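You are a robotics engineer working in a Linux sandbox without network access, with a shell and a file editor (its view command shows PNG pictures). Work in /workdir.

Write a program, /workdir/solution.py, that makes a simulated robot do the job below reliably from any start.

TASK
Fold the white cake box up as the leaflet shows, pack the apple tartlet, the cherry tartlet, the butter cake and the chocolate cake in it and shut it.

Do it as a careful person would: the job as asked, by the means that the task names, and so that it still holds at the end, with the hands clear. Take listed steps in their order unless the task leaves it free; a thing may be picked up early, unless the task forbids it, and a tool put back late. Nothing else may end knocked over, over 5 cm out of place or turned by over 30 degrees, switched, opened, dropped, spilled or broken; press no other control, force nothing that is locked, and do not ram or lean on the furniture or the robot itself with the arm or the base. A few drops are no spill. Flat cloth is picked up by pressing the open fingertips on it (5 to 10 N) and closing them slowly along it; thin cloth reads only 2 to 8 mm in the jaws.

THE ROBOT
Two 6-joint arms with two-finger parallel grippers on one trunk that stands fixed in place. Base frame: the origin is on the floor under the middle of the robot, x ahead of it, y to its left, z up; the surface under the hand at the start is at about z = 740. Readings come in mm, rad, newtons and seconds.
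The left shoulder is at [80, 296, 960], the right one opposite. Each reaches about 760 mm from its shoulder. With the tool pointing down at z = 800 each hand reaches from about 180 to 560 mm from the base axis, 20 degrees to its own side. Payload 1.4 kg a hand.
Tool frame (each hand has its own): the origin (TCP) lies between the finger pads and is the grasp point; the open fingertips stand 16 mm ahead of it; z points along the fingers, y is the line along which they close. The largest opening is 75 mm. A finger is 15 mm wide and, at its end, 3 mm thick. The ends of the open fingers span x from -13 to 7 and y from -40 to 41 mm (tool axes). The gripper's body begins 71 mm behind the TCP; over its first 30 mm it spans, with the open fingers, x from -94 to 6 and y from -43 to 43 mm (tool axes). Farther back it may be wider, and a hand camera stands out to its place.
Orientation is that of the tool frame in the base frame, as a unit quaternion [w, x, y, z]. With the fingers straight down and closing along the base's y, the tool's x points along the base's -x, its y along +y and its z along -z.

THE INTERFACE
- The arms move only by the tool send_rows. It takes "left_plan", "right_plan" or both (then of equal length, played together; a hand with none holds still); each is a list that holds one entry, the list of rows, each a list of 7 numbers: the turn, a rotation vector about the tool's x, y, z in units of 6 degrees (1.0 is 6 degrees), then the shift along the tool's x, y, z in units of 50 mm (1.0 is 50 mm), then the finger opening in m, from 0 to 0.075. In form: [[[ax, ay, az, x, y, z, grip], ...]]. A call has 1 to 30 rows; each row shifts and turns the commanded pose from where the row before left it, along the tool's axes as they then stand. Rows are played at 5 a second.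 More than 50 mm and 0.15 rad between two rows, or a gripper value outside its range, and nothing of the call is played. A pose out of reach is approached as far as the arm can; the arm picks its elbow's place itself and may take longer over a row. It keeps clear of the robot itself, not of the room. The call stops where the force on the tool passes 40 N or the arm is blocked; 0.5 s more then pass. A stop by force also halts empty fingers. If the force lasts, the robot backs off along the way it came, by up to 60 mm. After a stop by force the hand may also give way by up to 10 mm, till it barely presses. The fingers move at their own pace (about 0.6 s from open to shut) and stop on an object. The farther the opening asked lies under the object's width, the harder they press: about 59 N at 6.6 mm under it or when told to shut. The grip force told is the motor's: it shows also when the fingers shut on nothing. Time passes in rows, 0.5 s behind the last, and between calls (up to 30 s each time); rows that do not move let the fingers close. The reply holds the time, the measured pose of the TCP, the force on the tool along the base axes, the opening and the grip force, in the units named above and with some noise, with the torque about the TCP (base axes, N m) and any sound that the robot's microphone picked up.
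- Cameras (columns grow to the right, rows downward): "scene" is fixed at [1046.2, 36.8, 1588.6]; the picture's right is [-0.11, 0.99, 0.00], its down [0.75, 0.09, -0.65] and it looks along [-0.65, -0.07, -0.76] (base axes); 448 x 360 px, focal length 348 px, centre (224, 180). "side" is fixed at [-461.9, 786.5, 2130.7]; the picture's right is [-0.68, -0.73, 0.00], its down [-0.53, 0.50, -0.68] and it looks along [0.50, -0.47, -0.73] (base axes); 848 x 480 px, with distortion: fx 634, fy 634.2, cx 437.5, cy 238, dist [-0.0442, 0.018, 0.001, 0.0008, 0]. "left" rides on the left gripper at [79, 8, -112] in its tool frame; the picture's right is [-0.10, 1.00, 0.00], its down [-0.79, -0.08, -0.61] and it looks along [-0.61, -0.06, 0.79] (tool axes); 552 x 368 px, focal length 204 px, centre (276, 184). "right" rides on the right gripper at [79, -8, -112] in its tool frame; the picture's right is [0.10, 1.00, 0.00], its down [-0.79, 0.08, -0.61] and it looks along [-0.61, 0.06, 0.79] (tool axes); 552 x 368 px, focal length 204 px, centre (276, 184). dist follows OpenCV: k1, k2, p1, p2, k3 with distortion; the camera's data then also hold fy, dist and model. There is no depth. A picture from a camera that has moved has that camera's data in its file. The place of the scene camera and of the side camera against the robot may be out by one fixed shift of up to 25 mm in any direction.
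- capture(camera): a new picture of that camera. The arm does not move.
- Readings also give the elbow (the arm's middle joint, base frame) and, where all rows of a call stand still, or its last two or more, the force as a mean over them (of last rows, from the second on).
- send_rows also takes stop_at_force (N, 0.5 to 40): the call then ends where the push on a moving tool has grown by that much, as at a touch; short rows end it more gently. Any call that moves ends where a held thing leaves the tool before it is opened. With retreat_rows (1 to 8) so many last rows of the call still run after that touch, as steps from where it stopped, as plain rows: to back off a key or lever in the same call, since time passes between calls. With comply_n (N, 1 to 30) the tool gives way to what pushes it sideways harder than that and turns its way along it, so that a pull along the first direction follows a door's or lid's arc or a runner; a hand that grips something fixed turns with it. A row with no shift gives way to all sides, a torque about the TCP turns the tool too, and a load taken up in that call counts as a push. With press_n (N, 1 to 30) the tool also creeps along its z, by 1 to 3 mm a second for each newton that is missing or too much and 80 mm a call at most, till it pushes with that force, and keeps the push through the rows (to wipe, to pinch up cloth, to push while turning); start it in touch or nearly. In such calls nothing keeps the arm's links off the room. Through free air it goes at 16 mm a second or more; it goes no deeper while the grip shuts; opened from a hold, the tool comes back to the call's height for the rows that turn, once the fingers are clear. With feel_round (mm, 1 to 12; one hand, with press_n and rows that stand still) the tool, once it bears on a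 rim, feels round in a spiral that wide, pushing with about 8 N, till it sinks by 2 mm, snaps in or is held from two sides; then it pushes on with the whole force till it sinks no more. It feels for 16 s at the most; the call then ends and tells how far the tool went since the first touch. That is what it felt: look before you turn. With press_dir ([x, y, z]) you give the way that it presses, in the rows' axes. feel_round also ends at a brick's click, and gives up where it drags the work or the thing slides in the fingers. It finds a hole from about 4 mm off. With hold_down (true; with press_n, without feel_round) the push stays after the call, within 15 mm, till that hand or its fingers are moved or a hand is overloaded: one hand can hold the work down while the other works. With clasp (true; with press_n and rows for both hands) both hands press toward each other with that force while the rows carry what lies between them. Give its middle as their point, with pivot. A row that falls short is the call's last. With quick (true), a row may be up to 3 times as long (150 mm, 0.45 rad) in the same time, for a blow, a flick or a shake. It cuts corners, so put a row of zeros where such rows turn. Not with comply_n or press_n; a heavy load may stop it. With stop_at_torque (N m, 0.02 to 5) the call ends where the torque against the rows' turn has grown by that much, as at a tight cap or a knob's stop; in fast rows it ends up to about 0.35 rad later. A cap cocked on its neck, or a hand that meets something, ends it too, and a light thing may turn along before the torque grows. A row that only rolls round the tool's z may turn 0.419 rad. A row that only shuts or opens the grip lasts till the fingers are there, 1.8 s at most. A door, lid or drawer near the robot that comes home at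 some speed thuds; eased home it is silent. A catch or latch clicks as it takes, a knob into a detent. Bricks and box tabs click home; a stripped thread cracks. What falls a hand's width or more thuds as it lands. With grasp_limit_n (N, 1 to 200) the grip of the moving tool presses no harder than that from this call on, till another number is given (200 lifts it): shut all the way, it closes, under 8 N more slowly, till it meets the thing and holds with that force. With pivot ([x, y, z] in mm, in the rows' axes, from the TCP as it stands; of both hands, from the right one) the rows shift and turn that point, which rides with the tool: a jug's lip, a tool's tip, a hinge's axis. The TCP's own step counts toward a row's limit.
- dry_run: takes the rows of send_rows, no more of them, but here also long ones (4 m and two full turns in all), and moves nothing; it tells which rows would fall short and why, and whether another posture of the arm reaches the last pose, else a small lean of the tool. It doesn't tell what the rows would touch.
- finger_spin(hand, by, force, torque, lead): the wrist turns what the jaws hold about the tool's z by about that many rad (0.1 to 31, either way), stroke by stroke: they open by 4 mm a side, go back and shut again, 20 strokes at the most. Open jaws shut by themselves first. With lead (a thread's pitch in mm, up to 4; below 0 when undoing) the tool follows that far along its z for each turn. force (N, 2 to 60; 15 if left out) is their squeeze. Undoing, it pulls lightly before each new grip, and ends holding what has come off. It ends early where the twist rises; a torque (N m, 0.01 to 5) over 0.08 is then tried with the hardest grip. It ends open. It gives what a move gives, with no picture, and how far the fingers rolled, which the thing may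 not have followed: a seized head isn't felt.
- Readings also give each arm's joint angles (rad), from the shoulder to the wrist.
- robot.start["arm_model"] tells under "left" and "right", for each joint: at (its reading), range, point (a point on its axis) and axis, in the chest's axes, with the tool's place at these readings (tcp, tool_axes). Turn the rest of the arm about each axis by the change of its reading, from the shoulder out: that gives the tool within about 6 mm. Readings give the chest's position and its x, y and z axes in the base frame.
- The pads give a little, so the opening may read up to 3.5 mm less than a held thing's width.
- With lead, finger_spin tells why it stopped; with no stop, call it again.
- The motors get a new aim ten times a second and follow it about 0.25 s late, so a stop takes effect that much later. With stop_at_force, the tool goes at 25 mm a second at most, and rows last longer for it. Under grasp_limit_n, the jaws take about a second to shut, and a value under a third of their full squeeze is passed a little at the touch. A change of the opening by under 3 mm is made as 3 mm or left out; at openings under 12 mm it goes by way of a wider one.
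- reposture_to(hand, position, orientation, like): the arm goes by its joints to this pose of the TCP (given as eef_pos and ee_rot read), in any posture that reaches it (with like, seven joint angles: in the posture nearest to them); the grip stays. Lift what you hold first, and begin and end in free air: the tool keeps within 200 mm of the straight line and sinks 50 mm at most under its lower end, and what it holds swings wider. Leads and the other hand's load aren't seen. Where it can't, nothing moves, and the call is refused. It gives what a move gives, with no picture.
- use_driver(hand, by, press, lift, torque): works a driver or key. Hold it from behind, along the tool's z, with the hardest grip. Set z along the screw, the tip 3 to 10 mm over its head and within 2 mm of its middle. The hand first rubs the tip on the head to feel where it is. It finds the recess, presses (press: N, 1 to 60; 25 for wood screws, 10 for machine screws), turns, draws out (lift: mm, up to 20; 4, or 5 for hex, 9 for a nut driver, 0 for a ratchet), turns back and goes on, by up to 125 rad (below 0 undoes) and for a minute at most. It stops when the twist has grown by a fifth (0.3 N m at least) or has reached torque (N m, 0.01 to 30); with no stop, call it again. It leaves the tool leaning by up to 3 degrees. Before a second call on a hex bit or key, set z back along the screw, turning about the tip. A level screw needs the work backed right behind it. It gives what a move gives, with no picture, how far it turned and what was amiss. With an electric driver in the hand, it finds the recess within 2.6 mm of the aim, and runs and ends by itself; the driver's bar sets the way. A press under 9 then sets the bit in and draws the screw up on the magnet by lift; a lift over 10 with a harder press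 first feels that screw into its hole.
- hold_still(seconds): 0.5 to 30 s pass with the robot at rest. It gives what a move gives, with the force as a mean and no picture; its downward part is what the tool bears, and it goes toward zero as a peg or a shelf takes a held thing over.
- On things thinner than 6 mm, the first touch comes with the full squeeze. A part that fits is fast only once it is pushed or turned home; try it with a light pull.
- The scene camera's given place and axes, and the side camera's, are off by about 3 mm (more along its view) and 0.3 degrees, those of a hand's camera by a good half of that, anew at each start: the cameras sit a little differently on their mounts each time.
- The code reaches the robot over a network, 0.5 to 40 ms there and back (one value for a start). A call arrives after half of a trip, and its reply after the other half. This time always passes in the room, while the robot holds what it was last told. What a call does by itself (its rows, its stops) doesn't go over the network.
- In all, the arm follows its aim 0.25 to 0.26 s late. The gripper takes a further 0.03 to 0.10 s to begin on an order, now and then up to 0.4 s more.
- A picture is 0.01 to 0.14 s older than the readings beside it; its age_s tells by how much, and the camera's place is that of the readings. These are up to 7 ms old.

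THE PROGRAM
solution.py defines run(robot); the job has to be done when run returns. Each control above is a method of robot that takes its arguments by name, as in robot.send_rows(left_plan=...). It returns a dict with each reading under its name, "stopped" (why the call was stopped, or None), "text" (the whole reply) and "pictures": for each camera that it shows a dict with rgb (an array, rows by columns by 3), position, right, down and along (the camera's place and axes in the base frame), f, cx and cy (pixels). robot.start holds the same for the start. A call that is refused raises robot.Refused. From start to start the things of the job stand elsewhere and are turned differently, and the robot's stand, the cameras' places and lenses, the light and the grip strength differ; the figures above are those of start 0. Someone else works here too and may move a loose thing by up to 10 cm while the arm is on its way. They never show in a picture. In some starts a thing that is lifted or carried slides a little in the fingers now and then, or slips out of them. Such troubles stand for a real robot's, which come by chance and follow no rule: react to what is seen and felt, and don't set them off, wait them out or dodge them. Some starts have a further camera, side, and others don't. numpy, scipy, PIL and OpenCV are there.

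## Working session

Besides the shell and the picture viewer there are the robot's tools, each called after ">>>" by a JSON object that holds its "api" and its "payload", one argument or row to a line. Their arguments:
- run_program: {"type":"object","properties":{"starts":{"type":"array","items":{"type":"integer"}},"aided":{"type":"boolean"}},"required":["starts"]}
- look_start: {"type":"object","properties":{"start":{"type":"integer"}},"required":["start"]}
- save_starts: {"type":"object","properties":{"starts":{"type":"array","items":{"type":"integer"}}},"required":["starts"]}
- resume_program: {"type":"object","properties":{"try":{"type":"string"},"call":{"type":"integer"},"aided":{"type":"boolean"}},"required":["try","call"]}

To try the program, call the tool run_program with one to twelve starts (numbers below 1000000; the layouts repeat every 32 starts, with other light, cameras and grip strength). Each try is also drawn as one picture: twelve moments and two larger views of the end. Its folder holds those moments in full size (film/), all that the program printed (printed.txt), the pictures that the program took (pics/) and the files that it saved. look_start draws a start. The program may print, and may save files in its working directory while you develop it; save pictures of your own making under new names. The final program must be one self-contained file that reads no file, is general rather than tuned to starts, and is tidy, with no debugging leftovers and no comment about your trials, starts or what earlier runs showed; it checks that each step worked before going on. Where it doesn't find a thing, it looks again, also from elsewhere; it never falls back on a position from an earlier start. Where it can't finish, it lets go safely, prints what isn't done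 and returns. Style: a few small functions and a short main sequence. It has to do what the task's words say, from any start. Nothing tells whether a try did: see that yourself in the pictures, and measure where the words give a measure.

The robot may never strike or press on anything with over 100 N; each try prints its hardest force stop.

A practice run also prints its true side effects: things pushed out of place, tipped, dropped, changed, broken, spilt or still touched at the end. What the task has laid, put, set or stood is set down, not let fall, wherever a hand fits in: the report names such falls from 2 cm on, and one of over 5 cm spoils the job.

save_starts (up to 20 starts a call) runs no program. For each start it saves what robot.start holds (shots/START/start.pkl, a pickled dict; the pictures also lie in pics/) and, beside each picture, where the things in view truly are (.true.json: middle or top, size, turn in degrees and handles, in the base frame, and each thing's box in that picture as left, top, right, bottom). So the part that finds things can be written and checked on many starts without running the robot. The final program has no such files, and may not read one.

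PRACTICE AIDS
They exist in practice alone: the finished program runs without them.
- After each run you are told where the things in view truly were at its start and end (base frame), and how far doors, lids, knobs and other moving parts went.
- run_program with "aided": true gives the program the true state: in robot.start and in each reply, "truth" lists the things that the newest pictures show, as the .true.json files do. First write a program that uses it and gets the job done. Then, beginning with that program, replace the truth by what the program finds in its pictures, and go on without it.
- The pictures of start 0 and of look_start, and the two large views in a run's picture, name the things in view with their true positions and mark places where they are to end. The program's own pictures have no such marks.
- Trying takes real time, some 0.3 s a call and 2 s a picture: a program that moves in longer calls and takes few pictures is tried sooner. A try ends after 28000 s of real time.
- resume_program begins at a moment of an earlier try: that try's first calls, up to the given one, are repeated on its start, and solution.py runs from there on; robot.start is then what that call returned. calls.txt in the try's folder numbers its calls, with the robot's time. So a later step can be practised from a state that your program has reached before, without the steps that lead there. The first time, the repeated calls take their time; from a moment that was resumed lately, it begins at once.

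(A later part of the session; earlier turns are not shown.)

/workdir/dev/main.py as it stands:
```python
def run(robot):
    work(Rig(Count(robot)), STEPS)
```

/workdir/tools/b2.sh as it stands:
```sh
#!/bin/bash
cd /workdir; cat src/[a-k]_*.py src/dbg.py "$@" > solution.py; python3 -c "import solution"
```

```bash
cd /workdir; cat src/h_fold.py
```

```text
# For sides and wings: the points of the edge to take, where to hold for prying and for bending, and places that suit.
FLAPS = {'side': ([(134, y) for y in (0, 30, -30, 55, -55)], [(103, y) for y in (0, -35, 35)],
                  list(itertools.product((-15, -40), (0, -45, 45))), [(400, 0, -90)]),
         'wing': ([(121.5, y) for y in (190, 176, 210)], [(99, 190), (99, 165)],
                  list(itertools.product((-15, -45), (135, 170, 205))), [(345, 0, -90)])}


CHILDREN = {side: [name for name in PANELS if PANELS[name][0] == side] for side in SIDES}


def rubbing(rig, panel, states, roll):
    """Ways for the inner face of one finger to take a point of a panel's edge along through the states."""
    hand, kind = panel.split()
    width, out = 45, np.cross(Z, PANELS[panel][2])
    frames = [panel_poses(np.eye(4), {**rig.angles, **angles})[panel] for angles in states]
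    picks = np.unique(np.linspace(0, len(states) - 1, 2 + len(states) // 15).astype(int))
    scenes = {k: rig.scene([panel] if roll > 10 else PANELS, **states[k]) for k in picks}
    finger = unit(Z + np.tan(np.radians(roll)) * out)
    along = np.array([F[:3, :3] @ out for F in frames])
    past = np.cross(finger, along) @ PANELS[panel][2]
    inward, pushes = -np.where(past[:, None] > 0, along, finger), 5 * np.cross(PANELS[panel][2], along) if roll > 10 else -7 * along
    for (cost, (x, y)), lean, flip in itertools.product(enumerate(FLAPS[kind][0]), (0, -15, 15, -30, 30, -42, 42), (1, -1)):
        R = facing(np.tan(np.radians(roll)) * Z - out, -Z, lean, flip)
        arc = np.array([apply(F, [SIGN[hand] * x, y, -SKIN]) for F in frames])
        first = min((arc[0, 2] - 5 * abs(R[2, 0])) / finger[2], 12)
        overlap = np.interp(np.maximum.accumulate(past), (0, 0.4), (first, 12 - 5 * abs(R[2, 0])))
        tips = arc + overlap[:, None] * inward
        foot, *path = (tool_at(tip, R, TIP - flip * width / 2 * Y) for tip in [[*(tips[0] + 13 * out)[:2], 5 * abs(R[2, 0])], *tips])
        stations = [(pose(14 * out + 30 * Z) @ path[0], 0, NO_PUSH), (foot, 0, -5 * Z)] + [(path[k], k, pushes[k]) for k in scenes]
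        for arm in rig.arms * (rig.inland(apply(rig.box, tips[0] + 13 * out)) > 0):
            yield arm, abs(lean) / 4 + cost, [(rig.box @ T, width, scenes[k], rig.box[:3, :3] @ push) for T, k, push in stations], foot, path, out, along


def engage(rig, option, force, down):
    """Feel for the table beside the panel's edge, and bring the fingertip against the edge. Returns its path, set to the table's height as felt."""
    arm, _, stations, foot, path, out, _ = option
    rig.travel(arm, *stations[0][:2])
    rig.look(arm)
    steer(rig, arm, [(pose(up * Z) @ foot, -press * Z) for up, press in ((18, 0), (9, 0), (4, 0), (1, 1), (0, 3), (0, 5), (0, 5))])
    felt = apply(arm.true(), TIP)[2] - apply(arm.true(arm.aim), TIP)[2]; log('   felt', felt)
    path = [pose(felt * Z) @ T for T in path]
    steer(rig, arm, [(pose(off * out) @ path[0], -inward * out - down * Z) for off, inward in (
        (12, 0), (11, 0), (7, 1), (3, 1.5), *((0, inward) for inward in np.linspace(1.5, force, 4)))]); peek(rig, 'edge', arm)
    return path


def pry(rig, panel):
    """Hold a panel down and tip the rest of the blank up by the opposite edge, so that the panel stays a little raised."""
    hand, kind = panel.split()
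    s, other, (edge, spots, _, wishes) = SIGN[hand], f'{OPPOSITE[hand]} {kind}', FLAPS[kind]
    spots, raised, force = [(s * x, y) for x, y in spots], rig.angles.get(other, 0), 7 + 2 * (rig.tries % 2)
    if raised > 60:
        return tip_up(rig, panel, 'roll', -s, [other], [(x - 16, y) for x, y in edge], spots, wishes)
    states = [{'roll': -s * by, panel: by} for by in np.r_[0:6:0.75, 6:43:2]]
    option = held_down(rig, 'pry up the ' + panel, lambda: rubbing(rig, other, states, 8), spots, 26, wishes, states, Y)
    arm, *_, out, along = option
    path = engage(rig, option, force, 3)
    steer(rig, arm, list(zip(path, 1.2 * np.cross(PANELS[panel][2], -along) - force * along))); peek(rig, 'top', arm)
    down = path[:12:-1]
    steer(rig, arm, [(T, -press * out) for T, press in zip(down, np.linspace(force - 1, 2, len(down)))]
          + [(pose(off * out + up * Z) @ path[12], NO_PUSH) for off, up in ((0, -2), (4, -2), (10, -2), (20, -2), (20, 10))])
    let_go(rig); peek(rig, 'pried', arm)
    rig.expect({panel: 5, other: raised} if raised else {panel: 5}, 5)
    inspect(rig, panel)


def bend(rig, panel):
    """Push a raised panel over with a fingertip, well past upright, and let its crease set there."""
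    hand, kind = panel.split()
    (_, _, spots, wishes), now, top, force = FLAPS[kind], rig.angles[panel], 156, 4.3
    bends = np.r_[np.arange(now, 40, 2.5), np.arange(top, max(40, now), -4)[::-1]]
    option = held_down(rig, 'bend the ' + panel, lambda: rubbing(rig, panel, [{panel: a} for a in bends], 25), [(SIGN[hand] * x, y) for x, y in spots], 26, wishes, crease=Y)
    arm, *_, out, along = option
    normal = np.cross(PANELS[panel][2], along)
    ways = normal * np.interp(bends, (65, 90), (1, 1.33))[:, None] - along * np.interp(bends, (9, 65), (1.5, 0))[:, None]
    taut = np.interp(bends, (now, 1 + abs(now) / KEEPS), (np.interp(now, (15, 40), (1, 0.2)), 1))
    path = engage(rig, option, np.interp(now, (10, 30, 50), (5.5, 2.5, 1)), np.interp(now, (8, 14), (2, 0)))
    cuts = np.unique(np.r_[0, np.searchsorted(bends, (60, 90, 115, 133)), len(bends)])
    pull = 0
    for start, end in zip(cuts, cuts[1:]):
        # At the end a side's ears come up against the flat walls. That takes more force, but too much would bend them outward.
        jammed = kind == 'side' and end == len(bends)
        force = 6.4 if jammed else force
        for k in (start, end - 1, end - 1):
            steer(rig, arm, list(zip(path[k:end], (force * taut[:, None] * ways + pull * along)[k:end])))
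            lag, deep = (arm.lag(rig.box[:3, :3] @ way[end - 1]) for way in (normal, along)); log('   at', bends[end - 1], 'force', force, 'deep', deep, 'lag', lag)
            # A fingertip that has slid toward the crease has too little leverage, and is drawn back out.
            pull = np.clip(deep - 1.5, 0, 2.5) * (bends[end - 1] < 100)
            force = max(force + 0.6 * lag, 4.3 if bends[end - 1] < 110 else 3.8)
            if lag < 1.5 or jammed:
                break
    peek(rig, f'bent {force:.1f}', arm)
    rig.wait(6)
    rest = KEEPS * top
    back = np.flatnonzero(bends > rest - 8)[::-2]
    steer(rig, arm, [(path[k], force * ways[k] * max(0, bends[k] - rest) / (top - rest)) for k in back]
          + [(pose(off * out + up * Z) @ path[back[-1]], NO_PUSH) for off, up in ((6, 4), (12, 15), (15, 30), (15, 45))])
    let_go(rig); peek(rig, 'set', arm)
    rig.expect({panel: 85 if kind == 'side' else rest, **dict.fromkeys(CHILDREN.get(panel, ()), -6)}, 8)
    inspect(rig, panel, *CHILDREN.get(panel, ()))


def tuck(rig, ear):
    """Pinch an ear and twist it in, well past square, and let its crease set there."""
    side, s = PANELS[ear][0], SIGN[ear.split()[0]]
    upright = min(rig.angles[side], 90)
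    spots = list(itertools.product((0, -60 * s), (-150, -100, -45, 0, 45, 100, 150, 200)))
    now, leans = {**rig.angles, side: min(rig.angles[side], 86)}, [a + b for a in (-90, 90) for b in (0, -10, 10, -20, 20, -30, 30)]
    ways = lambda: ((arm, cost + (156 - top) / 2, *rest) for top in (156, 151, 105)[:2 + (now[ear] < -5)] for ahead in (10, 30, 50)
                    for arm, cost, *rest in pinching(rig, ear, [(112, 102), (109, 115)], leans, sweep({**now, ear: now[ear] + ahead}, {ear: top})))
    grasp = held_down(rig, 'fold the ' + ear, ways, spots, 14, [(390, 0, -105), (340, 0, -10)])
    arm, first, top = grasp[0], grasp[5][0][ear], grasp[5][-1][ear]
    pinch(rig, grasp)
    follow(rig, grasp, {ear: top}); peek(rig, 'bent', arm)
    rig.wait(6)
    follow(rig, grasp, {ear: max(KEEPS * top, first)})
    release(rig, arm, STRADDLE + max(0, first - KEEPS * top))
    let_go(rig); peek(rig, 'folded', arm)
    rig.expect({ear: KEEPS * top, side: upright}, 2)
    rig.look(arm, (2, 1))


def tip_up(rig, panel, tilt, sense, handles, grips, spots, wishes):
    """Hold a panel down at one of the spots and tip the box up by one of the upright handles, so that the panel stays raised."""
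    tipped = lambda by: {tilt: sense * by, panel: by}
    states = sweep({**rig.angles, panel: 0}, tipped(46))
    ways = lambda: (way for handle in handles for way in pinching(rig, handle, grips, range(-50, 51, 10), states, states[0]))
    grasp = held_down(rig, 'tip the box onto the ' + panel, ways, spots, 20, wishes, states)
    arm = grasp[0]
    rig.expect({panel: 0}, 2)
    pinch(rig, grasp)
    follow(rig, grasp, tipped(46), push=3 * Z); peek(rig, 'tipped', arm)
    rig.wait(4)
    follow(rig, grasp, tipped(27), push=Z)
    let_go(rig)
    follow(rig, grasp, {tilt: 0})
    release(rig, arm); peek(rig, 'down', arm)
    rig.expect({panel: 18}, 8)
    inspect(rig, panel)


def tip_forward(rig, front):
    tip_up(rig, front, 'pitch', 1, SIDES, [(110, y) for y in (20, 45, 58)], [(x, -108) for x in (0, -35, 35, -68, 68)], [(480, 0, -70), (420, 0, -50), (400, 0, -25)])


CHAIN = 'front', 'top', 'inner'


def rolling(state, x, R, flip):
    """The back of one finger behind the inner wall's edge, while the other opens to come down outside: pose, push, opening."""
    F, total = panel_poses(np.eye(4), state)['inner'], sum(state.values())
    roll, width = turn(X, np.interp(state['front'], (45, 90), (6, 0))), np.interp(total, (110, 145), (12, 48))
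    finger = roll @ unit([0, 0.21, 1])
    inward = F[:3, 1] if np.cross(finger, F[:3, 1])[0] > 0 else -finger
    tip = apply(F, [x, -174.5 if x else -171.5, -SKIN]) + ((17 if x else 14) - 5 * abs(R[2, 0])) * inward
    force = np.interp(total, (45, 103, 115, 190, 195), (2.6, 2.2, 4.6, 5.4, 7))
    return tool_at(tip, roll @ R, TIP + flip * (width / 2 + 2) * Y), force * (F[:3, 2] + np.interp(total, (55, 85), (1, 0)) * F[:3, 1]), width


def straddling(state, x, R, flip):
    """For a wall that has been rolled over before, one finger behind it and the other tilted up to come down on the inner wall: pose, push, opening."""
    tip, width, tilt = apply(panel_poses(np.eye(4), state)['front'], [x, -113, -SKIN]), state['width'], state['tilt']
    return tool_at(tip, turn(X, tilt) @ R, TIP - flip * width / 2 * Y), 4 * Y - np.interp(tilt, (0, 25), (8, 0)) * Z, width


def closing(rig):
    """Ways to take the front wall over the ears, and then to stand astride it on the floor."""
    now = {name: rig.angles.get(name, 0) for name in CHAIN}
    bent = lambda *least: {name: max(now[name], a) for name, a in zip(CHAIN, least)}
    if now['top'] + now['inner'] < 68:
        hand, states = rolling, sweep(now, bent(min(now['front'] + 18, 90), 7, 6), bent(90, 7, 6), bent(90, 90, 10), bent(90, 90, 25), step=3.5)
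    else:
        hand, states = straddling, sweep({**now, 'tilt': 40, 'width': 75}, bent(90), {'width': 52}, {**bent(90, 90, 25), 'tilt': 0, 'width': 40}, step=3.5)
    scenes = {k: rig.scene(('floor', *CHAIN), **states[k]) for k in np.linspace(0, len(states) - 1, 7).astype(int)}
    for x, lean, flip in itertools.product((0, 45, -45), (0, -15, 15, -30, 30), (1, -1)):
        R = facing(Y, -Z, lean, flip)
        rows = [(T, min(1, k / 5) * push, width) for k, state in enumerate(states) for T, push, width in [hand(state, x, R, flip)]]
        home = tool_at([x, -70.5, 3.5 + 5 * abs(R[2, 0])], R)
        stations = [(pose([0, -14, up]) @ rows[0][0], 0) for up in (42, 0)] + [(rows[k][0], k) for k in scenes] + [(home, len(rows) - 1)]
        for arm in rig.arms:
            yield arm, abs(lean) / 4, [(rig.box @ T, rows[k][2], scenes[k], rig.box[:3, :3] @ rows[k][1]) for T, k in stations], rows, home


def roll_over(rig):
    """Push the front wall up and the inner wall over the ears. Returns the arm, and its pose for standing astride them."""
    spots = list(itertools.product((-40, -20, 0, 20, 40), (20, 42)))
    arm, _, stations, rows, home = held_down(rig, 'roll the front wall over', lambda: closing(rig), spots, 17, [(400, -30, -35), (400, 0, -25)], crease=X)
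    rig.travel(arm, *stations[0][:2])
    rig.look(arm); peek(rig, 'behind', arm)
    steer(rig, arm, [(pose([0, y, z]) @ rows[0][0], *rows[0][1:]) for y, z in ((-14, 27), (-14, 12), (-14, 0), (-10, 0), (-5, 0))] + rows); peek(rig, 'rolled', arm)
    rig.expect(dict(zip(CHAIN, (55, 50, 30))), 8)
    return arm, home


def squeeze(rig, arm, home):
    """Slide one finger down the inner wall to the floor, and shut both fingers on the double wall.
    A wall that sticks on the ears would give way to a hard push with a snap, so then the fingers draw it on by shutting halfway."""
    height, force = lambda q: (inv(rig.box) @ arm.true(q) - home)[2, 3], 9
    astride = lambda up, push, width: (pose([0, max(width - 10, 0) / 2, up]) @ home, [0, 2, -push], width)
    while force < 16:
        top, low = height(arm.aim), max(min(height(arm.aim), height(arm.q)) - 12, 0)
        steer(rig, arm, [astride(up, force, 36) for up in (top, *np.linspace(top, low, 5))]); peek(rig, f'down {height(arm.q):.1f}', arm)
        if height(arm.q) < 8:
            steer(rig, arm, [astride(0, 3, 36)] + [astride(0, 1, width) for width in (32, 28, 24, 20, 16, 12, 8, 4, 0, 0, 0)]); peek(rig, 'squeezed', arm)
            if 5 < arm.width < 11:
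                return rig.expect(dict.fromkeys(CHAIN, 90), 1)
            force += 3
        elif height(arm.q) > low + 6:
            steer(rig, arm, [astride(low, force, width) for width in (32, 30, 28, 26, 24, 22, 20, 18, 16)]); peek(rig, f'drawn {height(arm.q):.1f}', arm)
            steer(rig, arm, [astride(height(arm.q) + 3, push, width) for push, width in ((6, 16), (3, 16), (2, 22), (2, 29), (2, 36), (4, 36), (6, 36))])
            force += 1.5
    raise Trouble('the inner wall does not go down')


def seat(rig, arm, home):
    """Grip the double wall lightly and push down, so that one finger drags the inner wall along, till both tabs have clicked."""
    force = min(24, arm.strength(arm.aim, -Z))
    for up in (8, 8, 12, 8, 12, 8):
        T = pose(up * Z) @ home
        if rig.clicks < 2:
            steer(rig, arm, [(T, NO_PUSH, 13)] * 3, grasp_limit_n=FULL)
            steer(rig, arm, [(T, -part * force * Z, 0) for part in (0, 0, 0, 0, 0, 0, 0.2, 0.4, 0.6, 0.8, 0.9, 1, 1, 1, 0.7, 0.4, 0.2, 0, 0)], grasp_limit_n=12); peek(rig, 'seated', arm)
    steer(rig, arm, [(pose(up * Z) @ home, NO_PUSH, w) for up, w in ((8, 13), (8, 18), (10, 24), (25, 24), (40, 24), (55, 24), (68, 24))], grasp_limit_n=FULL); peek(rig, f'standing {rig.clicks}', arm)


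def topping(rig, y, force, parts):
    """Ways to set the shut fingertips crosswise on top of the box, at y in its frame."""
    scene = rig.scene(parts)
    for arm, x, lean, flip in itertools.product(rig.arms, (0, 35, -35), range(-30, 31, 10), (1, -1)):
        T = tool_at([x, y, 50], turn(Y, lean) @ facing(X, -Z, 0, flip))
        able = min(force, arm.strength(arm.joints(rig.box @ T), -Z))
        yield arm, abs(lean) / 3 + abs(x) / 10 + force - able, [(rig.box @ pose(up * Z) @ T, 0, scene) for up in (55, 0)], T, able


def press_home(rig, what, y, force, parts):
    arm, _, stations, T, force = arrange(rig, f'press the {what} home', lambda least: first(rig.ranked(topping(rig, y, force, parts), least=least)), [(400, -30, -45)])
    rig.make_room(rig.other(arm))
    rig.travel(arm, *stations[0][:2])
    rig.look(arm)
    steer(rig, arm, [(pose(up * Z) @ T, NO_PUSH) for up in (43, 31, 20, 12, 6, 2)] + [(T, -part * force * Z) for part in (0.1, 0.25, 0.45, 0.65, 0.85, 1)]); peek(rig, 'pressed', arm)
    rig.wait(6)
    steer(rig, arm, [(pose(up * Z) @ T, -part * force * Z) for up, part in ((0, 0.6), (0, 0.3), (0, 0), (15, 0), (35, 0), (55, 0))]); peek(rig, f'locked {rig.clicks}', arm)
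    return arm


def close_front(rig, tabs):
    """Make the front wall double, with both its tabs clicked into their slots."""
    if rig.clicks < 2:
        arm, home = roll_over(rig)
        squeeze(rig, arm, home)
        let_go(rig)
        with contextlib.suppress(Trouble):
            rig.park(rig.other(arm))
        seat(rig, arm, home)
        if rig.clicks < 2:
            survey(rig, CHAIN)
            if sum(rig.angles[name] for name in CHAIN) < 245:
                raise Trouble('the front wall has sprung open')
        else:
            rig.look(arm, (4, 2))
    rig.expect(dict.fromkeys(CHAIN, 90), 1)
    rig.look(press_home(rig, tabs, -68, 30, DOUBLE), (2, 1))
    rig.angles[tabs] = rig.clicks
    if rig.clicks >= 2:
        for name in (*DOUBLE, *SIDES):
            rig.angles[name] = 90
            rig.doubt.pop(name, None)


def braced(rig, holds, state):
    """The holds, checked also against where the other hand takes the box."""
    scene = rig.scene(DOUBLE, **state)
    return [(arm, cost, stations + [(*stations[2][:2], scene)], *rest) for arm, cost, stations, *rest in holds]


def fold_flap(rig, flap):
    """One hand tips the box by its front wall so that the other can take the flap by one end, stand the lid up with it, and fold it.
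    The wings give way to the fingers then."""
    tipped = {**rig.angles, 'pitch': 26}
    states = sweep(tipped, {'pitch': 0, 'back': 50}, {'back': 90}, {'back': 55}, {flap: 114, **dict.fromkeys(WINGS, 125)})
    ways = lambda: (way for s in (1, -1) for way in pinching(rig, flap, [(-s * 56, 285)], s * np.arange(40, 111, 10), states, tipped, 60))
    holds = lambda _: braced(rig, pinching(rig, 'front', [(x, 95, 3.5) for x in (0, 55, -55)], range(-45, 46, 15), sweep(rig.angles, tipped)), {'back': 90, 'lid': 10})
    grasp, hold = arrange(rig, 'fold the flap', lambda least: best_pair(rig, ways(), holds, least), [(390, 0, -75), (400, 0, -45), (400, 0, -15)], states)
    arm = grasp[0]
    rig.make_room(arm)
    pinch(rig, hold)
    follow(rig, hold, {'pitch': 28}, push=-1.5 * Z); peek(rig, 'tipped', hold[0])
    carried(rig, hold); log('   carried', rig.place, rig.angles['pitch'])
    pinch(rig, grasp, look=False)
    follow(rig, grasp, {'pitch': 0, 'back': 50}, {'back': 92}, push=2, helper=hold); peek(rig, 'upright', arm)
    rig.wait(6)
    follow(rig, grasp, {'back': 55}, helper=hold)
    follow(rig, grasp, {flap: 114}, push=-1.2); peek(rig, 'bent', arm)
    rig.wait(4)
    follow(rig, grasp, {flap: 65})
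    release(rig, arm); peek(rig, 'free', arm)
    carried(rig, hold)
    release(rig, hold[0])
    rig.expect({'back': 40}, 8)
    survey(rig, ['back', flap])
```

```bash
cd /workdir; cat src/i_pack.py src/j_shut.py src/k_main.py src/dbg.py
```

```text
BERTHS = [(-35, 31, 21), (35, 31, 21), (-35, -28, 21), (35, -28, 21)]
CAKE = np.array([(17 * np.cos(a), 17 * np.sin(a), -9) for a in np.radians(range(0, 360, 60))])


def packed(rig):
    """The tops of the cakes that are in the box, in its frame, and of those still to be set. Till all are in, one that is off its berth has to move first."""
    tops = np.array(spot_cakes(rig))
    local = apply(inv(rig.box), tops)
    inside = np.all(np.abs(local[:, :2]) < (78, 62), 1)
    done = inside if inside.all() else cdist(local, BERTHS).min(1) < 16
    return list(local[done]), [*tops[inside & ~done], *tops[~inside]]


def cake_blocks(tops):
    return [block(on_table(*top[:2], yaw), (-24, -14, 0), (24, 14, top[2] - TABLE)) for top in tops for yaw in (0, 60, 120)]


def gripping(arm, top, lean, width, scene, press=0):
    """Ways for the fingers to stand on either side of a cake, leaned that much about the line along which they close."""
    for yaw in range(-105, 106, 15):
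        T = tool_at(top - (15 - lean / 12) * Z, arm.leaning(top, lean, yaw, yaw), TIP + (lean / 4.5 - 5) * X)
        yield arm, abs(yaw) / 40, [(pose(up * Z) @ T, width, scene, -press * (up == 0) * Z) for up in (TABLE + 78 - top[2], 25, 0)], top


def packing(rig, inside, outside, least):
    """For each cake outside: what stands round it, the way to take it, and the way to set it in the box with the same lean."""
    inside, scene, boards, plans = [apply(rig.box, top) for top in inside], rig.scene(['floor']), rig.low, []
    for k, top in enumerate(outside):
        rig.low, ways = cake_blocks(inside + outside[k + 1:]), []
        berths = [berth for berth in apply(rig.box, BERTHS) if all(np.linalg.norm((berth - other)[:2]) > 42 for other in inside)]
        for arm, lean in itertools.product(rig.arms, (0, 10, 20, 28, 35, 42)):
            for score, take in rig.ranked(gripping(arm, top, lean, 75, scene, 10))[:1]:
                sets = ((arm, cost + n / 2, *rest) for n, berth in enumerate(berths) for _, cost, *rest in gripping(arm, berth, lean, 60, scene))
                ways += [(min(score, 12) + 2 * other - lean / 10, take, put) for other, put in rig.ranked(sets, least=least)[:1]]
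        if ways:
            plans.append((rig.low, *max(ways, key=lambda way: way[0])[1:]))
            inside.append(plans[-1][2][3])
    rig.low = boards
    return len(plans) == len(outside) and plans


def cake_near(view, top):
    seen = min((seen for *_, seen in view.cakes(top)), key=lambda seen: np.linalg.norm(seen - top), default=top + 99); log('  cake off', seen - top)
    if np.linalg.norm(seen - top) > 28:
        raise Trouble('a cake is not where it was')
    return seen


def take(rig, option):
    """Come over a cake, look where it is, feel how high it stands, grip it lightly and lift it."""
    arm, _, ((above, *_), _, (T, *_)), top = option
    rig.make_room(rig.other(arm))
    rig.travel(arm, above, 75)
    rig.go(arm, pose(32 * Z) @ T, step=10)
    view = rig.snap(arm); note_cake(rig, view, top)
    seen, presses = cake_near(view, top), np.r_[np.zeros(9), 2, 4, 6, 7, 7]
    rig.move(arm, [pose(seen - top + up * Z) @ T for up in (32, 32, 32, 26, 20, 14, 9, 5, 1, -2, -3, -3, -3, -3)], push=np.outer(presses, -Z))
    fingers = arm.balls(arm.q, arm.width)[0]
    seen = cake_near(view, np.r_[seen[:2], np.min(fingers[:, 2] - fingers[:, 3]) + CAKE_HEIGHT]); log('  felt top', seen[2] - top[2])
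    T = pose(seen - top + Z) @ T
    for _ in range(3):
        rig.move(arm, [pose(up * Z) @ T for up in (0, 2, 4, 2, 0, 0)], 75); peek(rig, 'round', arm)
        rig.move(arm, [T] * 8, 0, grasp_limit_n=LIGHT); peek(rig, 'gripped', arm)
        if arm.width < 48:  # Any wider, the fingers barely touch.
            break
    if not 38 < arm.width < 56:
        raise Trouble('missed a cake')
    arm.load, arm.source = np.c_[apply(inv(T), seen + CAKE), np.full(len(CAKE), 9)], T
    rig.go(arm, pose((seen - top) * (1, 1, 0)) @ above, step=8); peek(rig, 'lifted', arm)


def carry(rig, arm, T):
    """Take a cake straight across if that way is free."""
    way = arm.joints(np.array(line(arm.true(arm.aim), T, 20)))
    if rig.margin(arm, way, arm.width, rig.scene(), rig.body(rig.other(arm))).min() > 0:
        rig.go(arm, T, step=20)
    else:
        rig.travel(arm, T)


def set_down(rig, arm, T):
    rig.move(arm, [pose(up * Z) @ T for up in (54, 47, 40, 33, 26, 19, 12, 7, 3, 1, 0, -1)]); peek(rig, 'set', arm)
    arm.load = NO_LOAD
    rig.move(arm, [T] * 3 + line(T, pose(60 * Z) @ T, 8), 60); peek(rig, 'left', arm)


def pack(rig, _):
    """Set each cake that is still outside on a free part of the box's floor, and count them again."""
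    inside, outside = packed(rig)
    plans = arrange(rig, 'pack the cakes', lambda least: packing(rig, inside, outside, least), [(390, 0, -75), (400, 0, -15)])
    box, boards = rig.box, rig.low
    for rig.low, grasp, (arm, _, stations, berth) in plans:
        log('plan pack', arm.name, grasp[3].round(), apply(inv(box), berth).round(), 'lean', np.degrees(np.arccos(-stations[0][0][2, 2])))
        take(rig, grasp)
        carry(rig, arm, rig.box @ inv(box) @ stations[0][0])
        rig.look(arm); peek(rig, 'over', arm)
        set_down(rig, arm, rig.box @ inv(box) @ stations[-1][0]); log('   cakes', true_cakes(rig))
    rig.low = boards
    rig.angles['cakes'] = len(packed(rig)[0])


LID = 'back', 'lid', 'flap', 'right wing', 'left wing', 'right back ear', 'left back ear'
BEAK = turn(X, 45) @ np.c_[Y, X, -Z]
CUP, POKE = 50, 27  # How far from their creases the lid and the flap are pushed.
CAUGHT = 85.5  # With the lid's edge below this height, the flap reaches behind the front wall.
AJAR, FED = {'back': 90, 'lid': 58}, ({'back': 86, 'lid': 66, 'flap': 104}, {'lid': 83})


def cupping(state, lean, flip, spare=0):
    """The open hand with one fingertip on the lid and, once that is well over, the other behind the back wall: pose, opening, lever."""
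    F = panel_poses(np.eye(4), state)['lid']
    over, angle = np.interp(state['back'] + state['lid'], (95, 130), (0, 1)), np.radians(max(state['lid'], 55))
    lever, span = 118 + over * (CUP - 118), (CUP * np.sin(angle) + 2, CUP * np.cos(angle) + 15)
    R = turn(X, -np.degrees(np.arctan2(span[1], span[0] + over * spare))) @ facing(Y, -Z, lean, flip)
    width = min(np.hypot(*span) + spare, 75)
    return tool_at(apply(F, [0, 120.7 + lever, -SKIN - 5 * abs(R[2, 0])]), R, TIP - flip * width / 2 * Y), width, lever


def shutting(rig, lids, flaps):
    """Ways to bring the lid over and down."""
    states = lids + flaps[::3]
    scenes = {k: rig.scene(LID, **states[k]) for k in np.linspace(0, len(states) - 1, 8).astype(int)}
    for arm, lean, flip in itertools.product(rig.arms, (0, -12, 12, -24, 24), (1, -1)):
        stations = [(*cupping(states[k], lean, flip, 28 * (k < len(lids)))[:2], scenes[k]) for k in scenes]
        stations = [(pose([0, 30, up]) @ stations[0][0], *stations[0][1:]) for up in (45, 0)] + stations
        yield arm, abs(lean) / 3, [(rig.box @ T, *rest) for T, *rest in stations], (lean, flip)


def poking(state, rest):
    """The shut fingers, set steeper than they rest, with their foremost corner against the flap."""
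    F = panel_poses(np.eye(4), state)['flap']
    return tool_at(apply(F, [0, 259 + POKE, -SKIN]), rest[:3, :3] @ turn(Y, -20), [6, 0, 16])


def tucking(rig, lids, flaps):
    """Ways for the shut fingers to lie on the front wall while the lid comes over, and then to push the flap in."""
    scenes = [rig.scene(DOUBLE, **state) for state in lids[::5]]
    for arm, swivel in itertools.product(rig.arms, (0, 10, -10, 20, -20)):
        T = tool_at([0, -70.5, 48], turn(Z, swivel) @ BEAK, [-10, 0, 10])
        stations = [(pose([0, -20, 40]) @ T, scenes[0])] + [(pose(6 * Z) @ T, scene) for scene in scenes]
        stations += [(pose([0, -20, 45]) @ poking(flaps[0], T), scenes[-1])]
        stations += [(poking(state, T), rig.scene(('lid', 'flap', *DOUBLE), **state)) for state in flaps[::5]]
        yield arm, abs(swivel) / 4, [(rig.box @ T, 0, scene) for T, scene in stations], T


def bring_over(rig, arm, style, lids):
    """Push the back wall up and the lid over, with as much force as the fingertip turns out to need, and set the other behind the wall."""
    start, more = cupping(lids[0], *style, 28)[0], 0
    steer(rig, arm, [(pose([0, y, z]) @ start, NO_PUSH, 75) for y, z in ((30, 30), (30, 15), (30, 0), (20, 0), (10, 0))])
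    for part in [*np.array_split(lids, 4), lids[-1:]]:
        rows = []
        for state in part:
            T, width, lever = cupping(state, *style, 28)
            normal = panel_poses(np.eye(4), state)['lid'][:3, 2]
            moment = 200 * min(1, 0.2 + (state['back'] + state['lid'] - lids[0]['back'] - lids[0]['lid']) / 40)
            rows.append((T, (moment / (lever + 47 * (state['back'] < 90)) + more) * normal, width))
        steer(rig, arm, rows)
        more = np.clip(more + 0.6 * arm.lag(rig.box[:3, :3] @ normal), -2, 3); log('   more', more)
    peek(rig, 'over', arm)
    steer(rig, arm, [(T, rows[-1][1], width) for T, width, _ in (cupping(state, *style, spare) for spare in (20, 13, 8, 4, 0, 0))])
    rig.angles = state; peek(rig, 'cupped', arm)


def rim_height(rig, arm):
    """Look how the lid stands, and tell how high its front edge is."""
    rig.search(arm, ['lid', 'flap'], [])
    return apply(panel_poses(np.eye(4), rig.angles)['lid'], 259 * Y)[2]


def feed_in(rig, arm, style, helper, rest):
    """One hand pushes the flap in while the other lowers the lid; both learn the forces that keep them on their ways.
    Tells whether the flap has got behind the front wall."""
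    square_to = lambda panel, state: panel_poses(np.eye(4), state)[panel][:3, 2]
    rig.travel(helper, rig.box @ pose([0, -20, 45]) @ poking({**rig.angles, **AJAR}, rest))
    for _ in range(2):
        T, width, _ = cupping(AJAR, *style)
        rig.go(arm, rig.box @ T, width, rig.box[:3, :3] @ (2 * square_to('lid', AJAR)), step=4)
        rig.angles = {**rig.angles, **AJAR}
        rim_height(rig, helper)
    seen, B, heavier, more = rig.angles, rig.box[:3, :3], np.zeros(3), np.zeros(3)
    ahead, slack, states = np.clip(AJAR['lid'] - seen['lid'], -6, 6), arm.lag(B @ square_to('lid', seen)), sweep(seen, *FED, step=2)
    steer(rig, helper, [(pose([0, -by, 2.5 * by]) @ poking(seen, rest), NO_PUSH) for by in (14, 10, 7, 4, 2)]); peek(rig, f'touch {slack:.1f}', helper)

    def rows(state, fade=1, off=0, up=0):
        poke = 160 / POKE * (state['flap'] - seen['flap']) / (max(105, seen['flap'] / KEEPS) - seen['flap']) * square_to('flap', state) + more
        push = np.interp(state['flap'] + state['lid'], (160, 180), (2, 4)) * square_to('lid', state) + heavier
        T, width, _ = cupping({'back': 90, 'lid': state['back'] + state['lid'] - 90 + ahead}, *style)
        return ((rig.box @ T, width, B @ [0, min(push[1], -0.7 * fade * poke[1]), push[2]]),
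                (rig.box @ pose([0, -off, up]) @ poking(state, rest), 0, fade * B @ poke))

    def play(steps):
        rig.together({hand: tuple(zip(*column)) for hand, column in zip((arm, helper), zip(*steps))})

    rim = np.inf
    for n, part in enumerate(np.array_split(states, 12) + [states[-1:] * 2] * 4):
        play([rows(state) for state in part])
        rig.angles, down = part[-1], square_to('lid', part[-1]); peek(rig, f'flap {more} {heavier} {brief({k: part[-1][k] for k in LID[:3]}).replace("=", ":")}', helper)
        if n >= 11:
            before, rim = rim, rim_height(rig, helper); log('   rim', rim)
            # The fingers may come to lie on the front wall and keep the lid from sinking further.
            if rim < 79 or before - 1 < rim < CAUGHT:
                break
        heavier += 0.5 * (arm.lag(B @ down) - slack) * down
        more += [0, *(0.5 * helper.lag(B @ way) for way in (Y, Z))] if n < 11 else [0, 0.7, -0.7]
    up = max(0, apply(helper.true(), TIP)[2] - apply(helper.true(helper.aim), TIP)[2])
    play([rows(states[-1], fade, off, up) for fade, off in ((0.6, 0), (0.3, 2), (0, 5), (0, 12), (0, 20), (0, 30))]); peek(rig, 'out', helper)
    return min(rim, rim_height(rig, helper)) < CAUGHT and (rig.angles['flap'] > 68 or rig.doubt['flap'] > 5)


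def close_lid(rig):
    """Bring the lid over while the box is held by its front wall, feed the flap in and press the lid home."""
    lids = sweep({'lid': 0, **rig.angles}, {'back': 90, 'lid': max(8, rig.angles.get('lid', 0))}, AJAR, step=4)
    flaps = sweep(lids[-1], *FED, step=3)
    plan = lambda least: best_pair(rig, shutting(rig, lids, flaps), lambda _: tucking(rig, lids, flaps), least)
    (arm, _, stations, style), (helper, _, posts, rest) = arrange(rig, 'shut the lid', plan, [(390, 0, 0), (460, 0, 0)])
    rig.make_room(arm)
    rig.travel(helper, *posts[0][:2])
    rig.look(helper)
    steer(rig, helper, [(pose(up * Z) @ rest, NO_PUSH) for up in (30, 20, 12, 6, 2)] + [(rest, -force * Z) for force in (2, 5, 8, 10)]); peek(rig, 'holding', helper)
    rig.travel(arm, *stations[0][:2])
    bring_over(rig, arm, style, lids)
    steer(rig, helper, [(rest, -5 * Z)] + [(pose([0, y, z]) @ rest, NO_PUSH) for y, z in ((0, 0), (0, 5), (-15, 8), (-30, 8), (-45, 8))])
    if not any(feed_in(rig, arm, style, helper, rest) for _ in range(3)):
        raise Trouble('the flap does not go in')
    T = pose([0, 16, 2]) @ rest
    rig.go(helper, rig.box @ pose([0, -45, 45]) @ T)
    steer(rig, helper, [(pose([0, y, z]) @ T, -force * Z) for y, z, force in (
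        (-20, 45, 0), (0, 45, 0), (0, 35, 0), (0, 26, 1), (0, 18, 3), (0, 10, 4), (0, 4, 5), (0, 0, 7), (0, 0, 12))]); peek(rig, 'home', helper)
    rig.go(arm, backed(arm.true(arm.aim), 50), 75)
    rig.wait(8)
    steer(rig, helper, [(pose(z * Z) @ T, -force * Z) for z, force in ((0, 8), (0, 4), (0, 0), (5, 0), (15, 0), (30, 0), (50, 0))]); peek(rig, 'shut', helper)


def shut(rig, lid):
    """Shut the box and look at it. A lid whose flap is already in only needs pressing."""
    if rig.angles.get('back', 0) + rig.angles.get(lid, 0) < 158:
        close_lid(rig)
    else:
        press_home(rig, lid, -45, 12, LID + DOUBLE)
    rig.angles.update(back=88, lid=93, flap=86)
    survey(rig, LID[:3])


RAISED, UPRIGHT = 5.5, 76
# The steps in the leaflet's order: what to do, to which part, and how far that part has got when it is done.
STEPS = [*((pry, side, RAISED) for side in SIDES), *((bend, side, UPRIGHT) for side in SIDES),
         *((tuck, f'{hand} {end} ear', UPRIGHT) for hand in SIGN for end in ('front', 'back')),
         (tip_forward, 'front', 12), (close_front, 'tabs', 2),
         *((pry, wing, RAISED) for wing in WINGS), *((bend, wing, UPRIGHT) for wing in WINGS),
         (fold_flap, 'flap', 20), (pack, 'cakes', 4), (shut, 'lid', 172)]
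LOOSE = {**{side: [side, *ears] for side, ears in CHILDREN.items()}, 'tabs': CHAIN, 'flap': LID[:3], 'cakes': (), 'lid': LID[:3]}


def withdraw(rig):
    """Let go of everything without harm; a cake goes back where it came from. A hand that the other one hinders gets a second turn."""
    turns = sorted(rig.arms, key=lambda arm: arm is rig.holder)
    for arm in turns:
        try:
            if len(arm.load):
                carry(rig, arm, pose(54 * Z) @ arm.source)
                set_down(rig, arm, arm.source)
            elif arm.true()[2, 3] < TABLE + 170:
                shut_on_nothing = arm.width < 1
                release(rig, arm, min(75, arm.width + 24))
                rig.move(arm, [arm.true(arm.aim)] * 3, arm.grip if shut_on_nothing else 75)
        except Trouble:
            turns += [arm] * (len(turns) < 3)
    rig.holder, rig.lost, rig.angles = None, True, {name: a for name, a in rig.angles.items() if name not in MOVES}


def undone(rig, step):
    _, part, enough = step
    return rig.angles.get(part, 0) + rig.angles.get('back', 0) * (part == 'lid') < enough


def achieve(rig, step):
    """Try a step till it has worked, and tell whether it has. After trouble everything is looked at afresh,
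    and an earlier step on the same panels that turns out to be undone is done again first."""
    before = STEPS[:STEPS.index(step)]
    loose, others = (list(LOOSE.get(part, [part])) for _, part, _ in (step, *(before or [step])[-1:]))
    for rig.tries in range(7):
        try:
            if rig.lost:
                survey(rig, loose + [name for name in others if rig.tries > 2 and name not in loose])
            if undone(rig, step):
                action, part, _ = next((first for first in before if first[1] in loose and undone(rig, first)), step)
                log('STEP', action.__name__, part, rig.reply.get('t', '')); save(rig, f'{rig.robot.calls:03d}')
                action(rig, part)
            if not undone(rig, step):
                return True
            log('TROUBLE', 'only', rig.angles.get(step[1], 0))
        except Trouble as trouble:
            log('TROUBLE', trouble)
            withdraw(rig)
    return False


def work(rig, steps):
    left = list(itertools.dropwhile(lambda step: achieve(rig, step), steps))
    with contextlib.suppress(Trouble):
        rig.clear()
    for action, part, _ in left:
        print('Not done:', action.__name__.replace('_', ' '), part)


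def run(robot):
    work(Rig(robot), STEPS)
import pickle
np.set_printoptions(precision=1, suppress=True, linewidth=190)
def log(*a):
    print(*[round(float(v), 1) if isinstance(v, (float, np.floating)) else v for v in a], file=open('log.txt', 'a'))
NAMES = {'front wall': 'front', 'wall top': 'top', 'inner wall': 'inner', 'back wall': 'back', 'lid flap': 'flap', 'right lid wing': 'right wing', 'left lid wing': 'left wing'}
def true_angles(tr):
    return {NAMES.get(t['name'][15:], t['name'][15:]): t['now'] for t in tr or [] if 'now' in t}
def true_box(tr):
    for t in tr or []:
        if t['name'] == 'white cake box': return np.array([*t['centre'], t['yaw'], t['tilt']])
def short(k): return ''.join(w[0] for w in k.split()) + ('' if ' ' in k else k[1:3])
def brief(a):
    return ' '.join(short(k) + f'={v:.1f}' for k, v in sorted(a.items()) if abs(v) > 1.6)
def record(rig, view, C, S, free, fit):
    n = rig.robot.calls
    pickle.dump(dict(pic=view.pic, C=C, S=S, free=free, angles=dict(rig.angles), truth=rig.truth, place=rig.place.copy(), pose=view.pose), open(f'look{n:03d}.pkl', 'wb'))
    ta = true_angles(rig.truth)
    log(f'  look{n}', *getattr(view, 'stats', ()), *((fit[0], ' '.join(f"{short(k)}:{fit[2][k]:.0f}~{fit[3][k]:.0f}/{ta.get(k, 0):.0f}" for k in free if free[k] > 2.4 or abs(fit[2][k] - ta.get(k, fit[2][k])) > 4), 'BELIED' * int(view.belies(nudge(C, fit[0]), fit[2]))) if fit else ['none']))
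def truth_now(rig, cam):
    rig.truth = rig.robot.capture(camera=cam).get('truth')
def peek(rig, tag, arm, cam=None):
    truth_now(rig, cam or arm.name); B = inv(rig.box)
    a, c = apply(B @ arm.true(), TIP), apply(B @ arm.true(arm.aim), TIP)
    log(f' {rig.robot.calls}', tag, 'off', a - c, np.degrees(rotvec((B @ arm.true())[:3, :3] @ (B @ arm.true(arm.aim))[:3, :3].T)), 'F', B[:3, :3] @ arm.force, 'w', arm.width, rig.reply[arm.name + '_grip_force'], 'oF', B[:3, :3] @ rig.other(arm).force,
        '|', true_box(rig.truth), brief(true_angles(rig.truth)), *rig.robot.heard); rig.robot.heard.clear()
def save(rig, name):
    d = {k: v for k, v in rig.__dict__.items() if k not in ('robot', 'reply', 'view', 'last', 'eyes')}
    d['arms'] = [a.__dict__ for a in rig.arms]; d['holder'] = rig.holder and rig.holder.name
    d['calls'] = rig.robot.calls
    pickle.dump(d, open(name + '.pkl', 'wb'))
    log('SAVED', name, 'at call', rig.robot.calls)
class Count:
    def __init__(self, robot, n=0):
        self.r, self.calls, self.start, self.Refused = robot, n, robot.start, robot.Refused
        self.heard = []
    def __getattr__(self, k):
        def f(**kw):
            self.calls += 1
            r = getattr(self.r, k)(**kw)
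            self.heard += [f'{key}={v}' for key, v in r.items() if not key.startswith(('left', 'right', 'chest')) and key not in ('t', 'text', 'pictures', 'truth', 'stops so far', 'stopped') and v and not key.startswith('stopped')]
            return r
        return f
def load(robot, f):
    d = pickle.load(open('/workdir/runs/' + f + '.pkl', 'rb'))
    rig = Rig.__new__(Rig)
    rig.__dict__.update(d)
    rig.robot = robot and Count(robot, d['calls'])
    rig.arms = []
    for a in d['arms']:
        arm = Arm.__new__(Arm); arm.load = NO_LOAD; arm.__dict__.update(a); rig.arms.append(arm)
    rig.holder = {a.name: a for a in rig.arms}.get(d['holder'])
    rig.__dict__.setdefault('tall', []); rig.__dict__.setdefault('low', list(d.get('things', {}).values())); rig.__dict__.setdefault('table', None)
    for k, v in dict(doubt={}, tries=0, lost=False).items(): rig.__dict__.setdefault(k, v)
    start = pickle.load(open('/workdir/shots/0/start.pkl', 'rb')); rig.eyes = {}
    for arm in rig.arms:
        arm.__dict__.setdefault('beyond', arm.aim); rig.eyes[arm] = rig.view(Arm(start, arm.name), start)
    rig.reply = robot and robot.start; rig.__dict__.setdefault('force', 0)
    return rig
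def true_things(rig, start):
    import json, glob
    th = {t['name']: t for f in glob.glob(f'/workdir/shots/{start % 32}/pics/*.true.json') for t in json.load(open(f))['things']}
    rig.place = np.array([*th['white cake box']['centre'][:2], th['white cake box']['yaw']])
    for pair in (('apple tartlet', 'cherry tartlet'), ('butter cake', 'chocolate cake')):
        a, b = (np.array(th[n]['centre'][:2]) for n in pair)
        rig.low.append(block(on_table(*(a + b) / 2, np.degrees(np.arctan2(*(b - a)[::-1]))), (-88, -48, 0), (88, 48, 28)))
def cheat(rig, cam='scene'):
    truth_now(rig, cam); a = true_angles(rig.truth); rig.angles.update(a); log('  cheat', true_box(rig.truth), brief(a))

def begin(robot):
    """A rig placed by the true positions of the layout that the start's truth matches."""
    import json, glob
    rig = Rig(Count(robot))
    tb = true_box(robot.start['truth'])
    def dist(n):
        for f in glob.glob(f'/workdir/shots/{n}/pics/*.true.json'):
            b = true_box(json.load(open(f))['things'])
            if b is not None: return np.abs(b - tb).sum()
    rig.layout = min(range(32), key=dist)
    true_things(rig, rig.layout)
    return rig
def why(rig, option, others=()):
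    arm, out = option[0], {}
    for i, (T, width, scene, *_) in enumerate(option[2]):
        q = arm.joints(T); fingers, hand, links, hull = arm.balls(q, width, T); body = np.r_[hand, links]; things = [*STAND, *rig.tall, *rig.low]
        sl = np.degrees(np.r_[np.minimum(q - arm.range[:, 0], arm.range[:, 1] - q), q[2] - 0.45])
        parts = {f'J{sl.argmin() + 1}': 2.5 * sl.min(), 'body-things': room(body, [TOP, *things]) - 5, 'body-box': room(body, scene[0]) - 5, 'fing-things': room(fingers, things) - 3, 'fing-box': 4 * room(fingers, scene[1]),
                 'fing-table': 4 * (min(fingers[:, 2] - fingers[:, 3]) - TABLE + 7), 'self': apart(body[:len(HAND)], body[len(HAND) + 4:]) + 10, 'stand': room(hull, STAND) - 10}
        if len(others): parts.update({'other': apart(hull, others) - 15})
        for k, v in parts.items():
            if v < out.get(k, (20,))[0]: out[k] = round(v), i
    return out
def whynot(rig, options, others=(), n=6):
    rows = [(o, why(rig, o, others)) for o in options]
    rows.sort(key=lambda r: -min([v[0] for v in r[1].values()], default=20))
    for o, w in rows[:n]: print(o[0].name, round(o[1], 1), w)
    return [r[0] for r in rows]
def note_views(rig, views):
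    pickle.dump(dict(views=[(v.pic, v.pose) for v in views], place=rig.place, angles=rig.angles), open(f'views{rig.robot.calls:03d}.pkl', 'wb'))
    log('survey', rig.place, true_box(rig.truth), 'low', len(rig.low), 'tall', len(rig.tall))
def true_cakes(rig):
    B = inv(on_table(*true_box(rig.truth)[[0, 1, 3]])) if true_box(rig.truth) is not None else np.eye(4)
    return [(t['name'][:4], apply(B, t['centre']).round(), t.get('tilt')) for t in rig.truth or [] if t['name'].endswith(('tartlet', 'cake'))]
def note_cake(rig, view, top):
    pickle.dump(dict(pic=view.pic, pose=view.pose, truth=rig.truth, top=top), open(f'cake{rig.robot.calls:03d}.pkl', 'wb'))

def harmless(f):
    def g(*a, **k):
        try: return f(*a, **k)
        except Exception as e: log('DEBUG ERROR', f.__name__, repr(e))
    return g
record, peek, save, note_views, true_cakes, note_cake = map(harmless, (record, peek, save, note_views, true_cakes, note_cake))
```

```bash
cd /workdir; tools/b2.sh dev/main.py; nproc; sed -n 1,80p tools/dry.py; time python3 tools/dry.py 0 5 9 21 2>&1 | tail -20
```

```text
2
"""Run solution.run without physics: python3 tools/dry.py [-v] [-see] layouts...   (-see: with drawn pictures and the real vision code)"""
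import sys, time, pickle, json, glob, os, io, contextlib
os.environ['OMP_NUM_THREADS'] = os.environ['OPENBLAS_NUM_THREADS'] = '1'
sys.path.insert(0, '/workdir')
import numpy as np, cv2, solution as S
cv2.setNumThreads(0)
from multiprocessing import Pool
CHARTS = pickle.load(open('/workdir/shots/charts.pkl', 'rb'))
V, SEE = '-v' in sys.argv, '-see' in sys.argv
NAMES = 'apple tartlet', 'cherry tartlet', 'butter cake', 'chocolate cake'
class Fake:
    Refused = Exception
    def __init__(self, n):
        self.n, self.start = n, pickle.load(open(f'/workdir/shots/{n}/start.pkl', 'rb'))
        self.start['truth'] = [t for f in glob.glob(f'/workdir/shots/{n}/pics/*.true.json') for t in json.load(open(f))['things']]
        th = {t['name']: t for t in self.start['truth']}; b = th['white cake box']
        self.place = np.array([*b['centre'][:2], b['yaw']]); self.cakes = [np.array(th[k]['centre']) for k in NAMES]
        self.t = 0; self.pics = 0; self.held = None
    def hold_still(self, seconds): self.t += seconds; return {}
    def hear(self, *a): pass
    def capture(self, camera):
        rig = Fake.rig; self.pics += 1
        arm = {a.name: a for a in rig.arms}.get(camera, rig.arms[0]); p = dict(self.start['pictures'][arm.name])
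        mount = S.inv(S.Arm(self.start, arm.name).read) @ S.View(p).pose; C = arm.read @ mount
        p.update(position=C[:3, 3], right=C[:3, 0], down=C[:3, 1], along=C[:3, 2])
        v = S.View(p); v.pose = arm.true() @ mount; img = np.zeros_like(p['rgb']); img[:] = 105, 130, 165
        for b in CHARTS[self.n % 32][2]:
            T = S.inv(np.r_[b[:, :4], [[0, 0, 0, 1]]]); img[S.draw(v.shape, [[v.pixels(S.apply(T, (b[:, 4] - 4) * [[1, 1, -.5], [1, -1, -.5], [-1, -1, -.5], [-1, 1, -.5]]))]]) > 0] = 190, 130, 70
        img[v.silhouette(rig.box if rig.table is not None else S.on_table(*self.place), rig.angles) > 0] = 190
        for c in self.cakes:
            a = np.linspace(0, 6.28, 30); P = np.vstack([c + np.c_[25.5 * np.cos(a), 25.5 * np.sin(a), 0 * a + z] for z in (-9, 9)])
            if S.apply(S.inv(v.pose), P)[:, 2].min() > 30: cv2.fillPoly(img, [cv2.convexHull(np.int32(v.pixels(P) * 8))], (110, 45, 20), shift=3)
        p['rgb'] = img
        return {'pictures': {camera: p}}
def play(self, plans, **o):
    r = getattr(self.robot, 'r', self.robot); Fake.rig = self
    for arm, steps in plans.items():
        for q, g, p in steps:
            if arm.slack(q) < -8: raise S.Trouble(f'out of reach {arm.name} {np.degrees(q).round()} ' + '<'.join(f.name for f in __import__('traceback').extract_stack()[::-1][2:6]))
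            q = np.clip(q, *arm.range.T)
            arm.aim = arm.q = q; arm.beyond = q + arm.give(q, p); arm.grip = g; arm.width = max(g, 8 if sys._getframe(4).f_code.co_name == 'squeeze' else 2.2)
            if o.get('grasp_limit_n', 99) < 9 and g < 45 and not r.held:
                d = [np.linalg.norm(c - arm.true()[:3, 3]) for c in r.cakes]
                if min(d) < 20: r.held = arm, int(np.argmin(d)), S.apply(S.inv(arm.true()), r.cakes[int(np.argmin(d))])
            if r.held and r.held[0] is arm:
                r.cakes[r.held[1]] = S.apply(arm.true(), r.held[2]); arm.width = max(g, 50)
                if g > 52: r.held = None
        arm.read = arm.chain(arm.q)
    r.t += 0.2 * len(steps) + 0.5; self.reply = {'left_grip_force': 3, 'right_grip_force': 3}; self.clicks += 2 * (o.get('grasp_limit_n') == 12)
    return True
S.Rig.play = play
S.Rig.hear = lambda *a: None
real_chart = S.chart
def chart(rig, views):
    if SEE: real_chart(rig, views)
    r = getattr(rig.robot, 'r', rig.robot); rig.table, tall, rig.low = CHARTS[r.n % 32]
    rig.tall = [b for b in tall if S.room(np.array([[350, 0, 800, 0]]), [b]) < 480 and -b[:, :3].T[0] @ b[:, 3] > 330]
S.chart = chart
real_inspect = S.inspect
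def inspect(rig, *loose):
    a = rig.angles[loose[0]]
    rig.angles[loose[0]] = 10 if a == 5 else min(a, 96)
    if 'ear' in loose[-1]: rig.angles.update(dict.fromkeys(loose[1:], EAR))
    real_inspect(rig, *loose)
S.inspect = inspect
EAR = float(os.environ.get('EAR', -2))
if not SEE:
    class Blind: fitted = True
    S.Rig.look = lambda *a, **k: Blind
    def search(rig, arm, loose, *a): rig.doubt.update(dict.fromkeys(loose, 1)); return Blind
    S.Rig.search = search
    def survey(rig, *a):
        r = getattr(rig.robot, 'r', rig.robot); r.t += 25; r.pics += 4
        if rig.table is None: rig.place = r.place
        Fake.rig = rig; rig.reply = {}; rig.clear()
        chart(rig, []); rig.lost = False
    S.survey = survey
    def snap(rig, arm):
        r = getattr(rig.robot, 'r', rig.robot)
        class V: cakes = staticmethod(lambda p: [(1, -k, c + 9 * S.Z) for k, c in enumerate(r.cakes) if np.linalg.norm(c - p) < 100])
0: ok sim 1298s cpu 19s moves 8
5: ok sim 1239s cpu 20s moves 8
9: ok sim 1220s cpu 20s moves 8
21: ok sim 1219s cpu 15s moves 6
real	0m40.267s
user	1m13.643s
sys	0m0.714s
```

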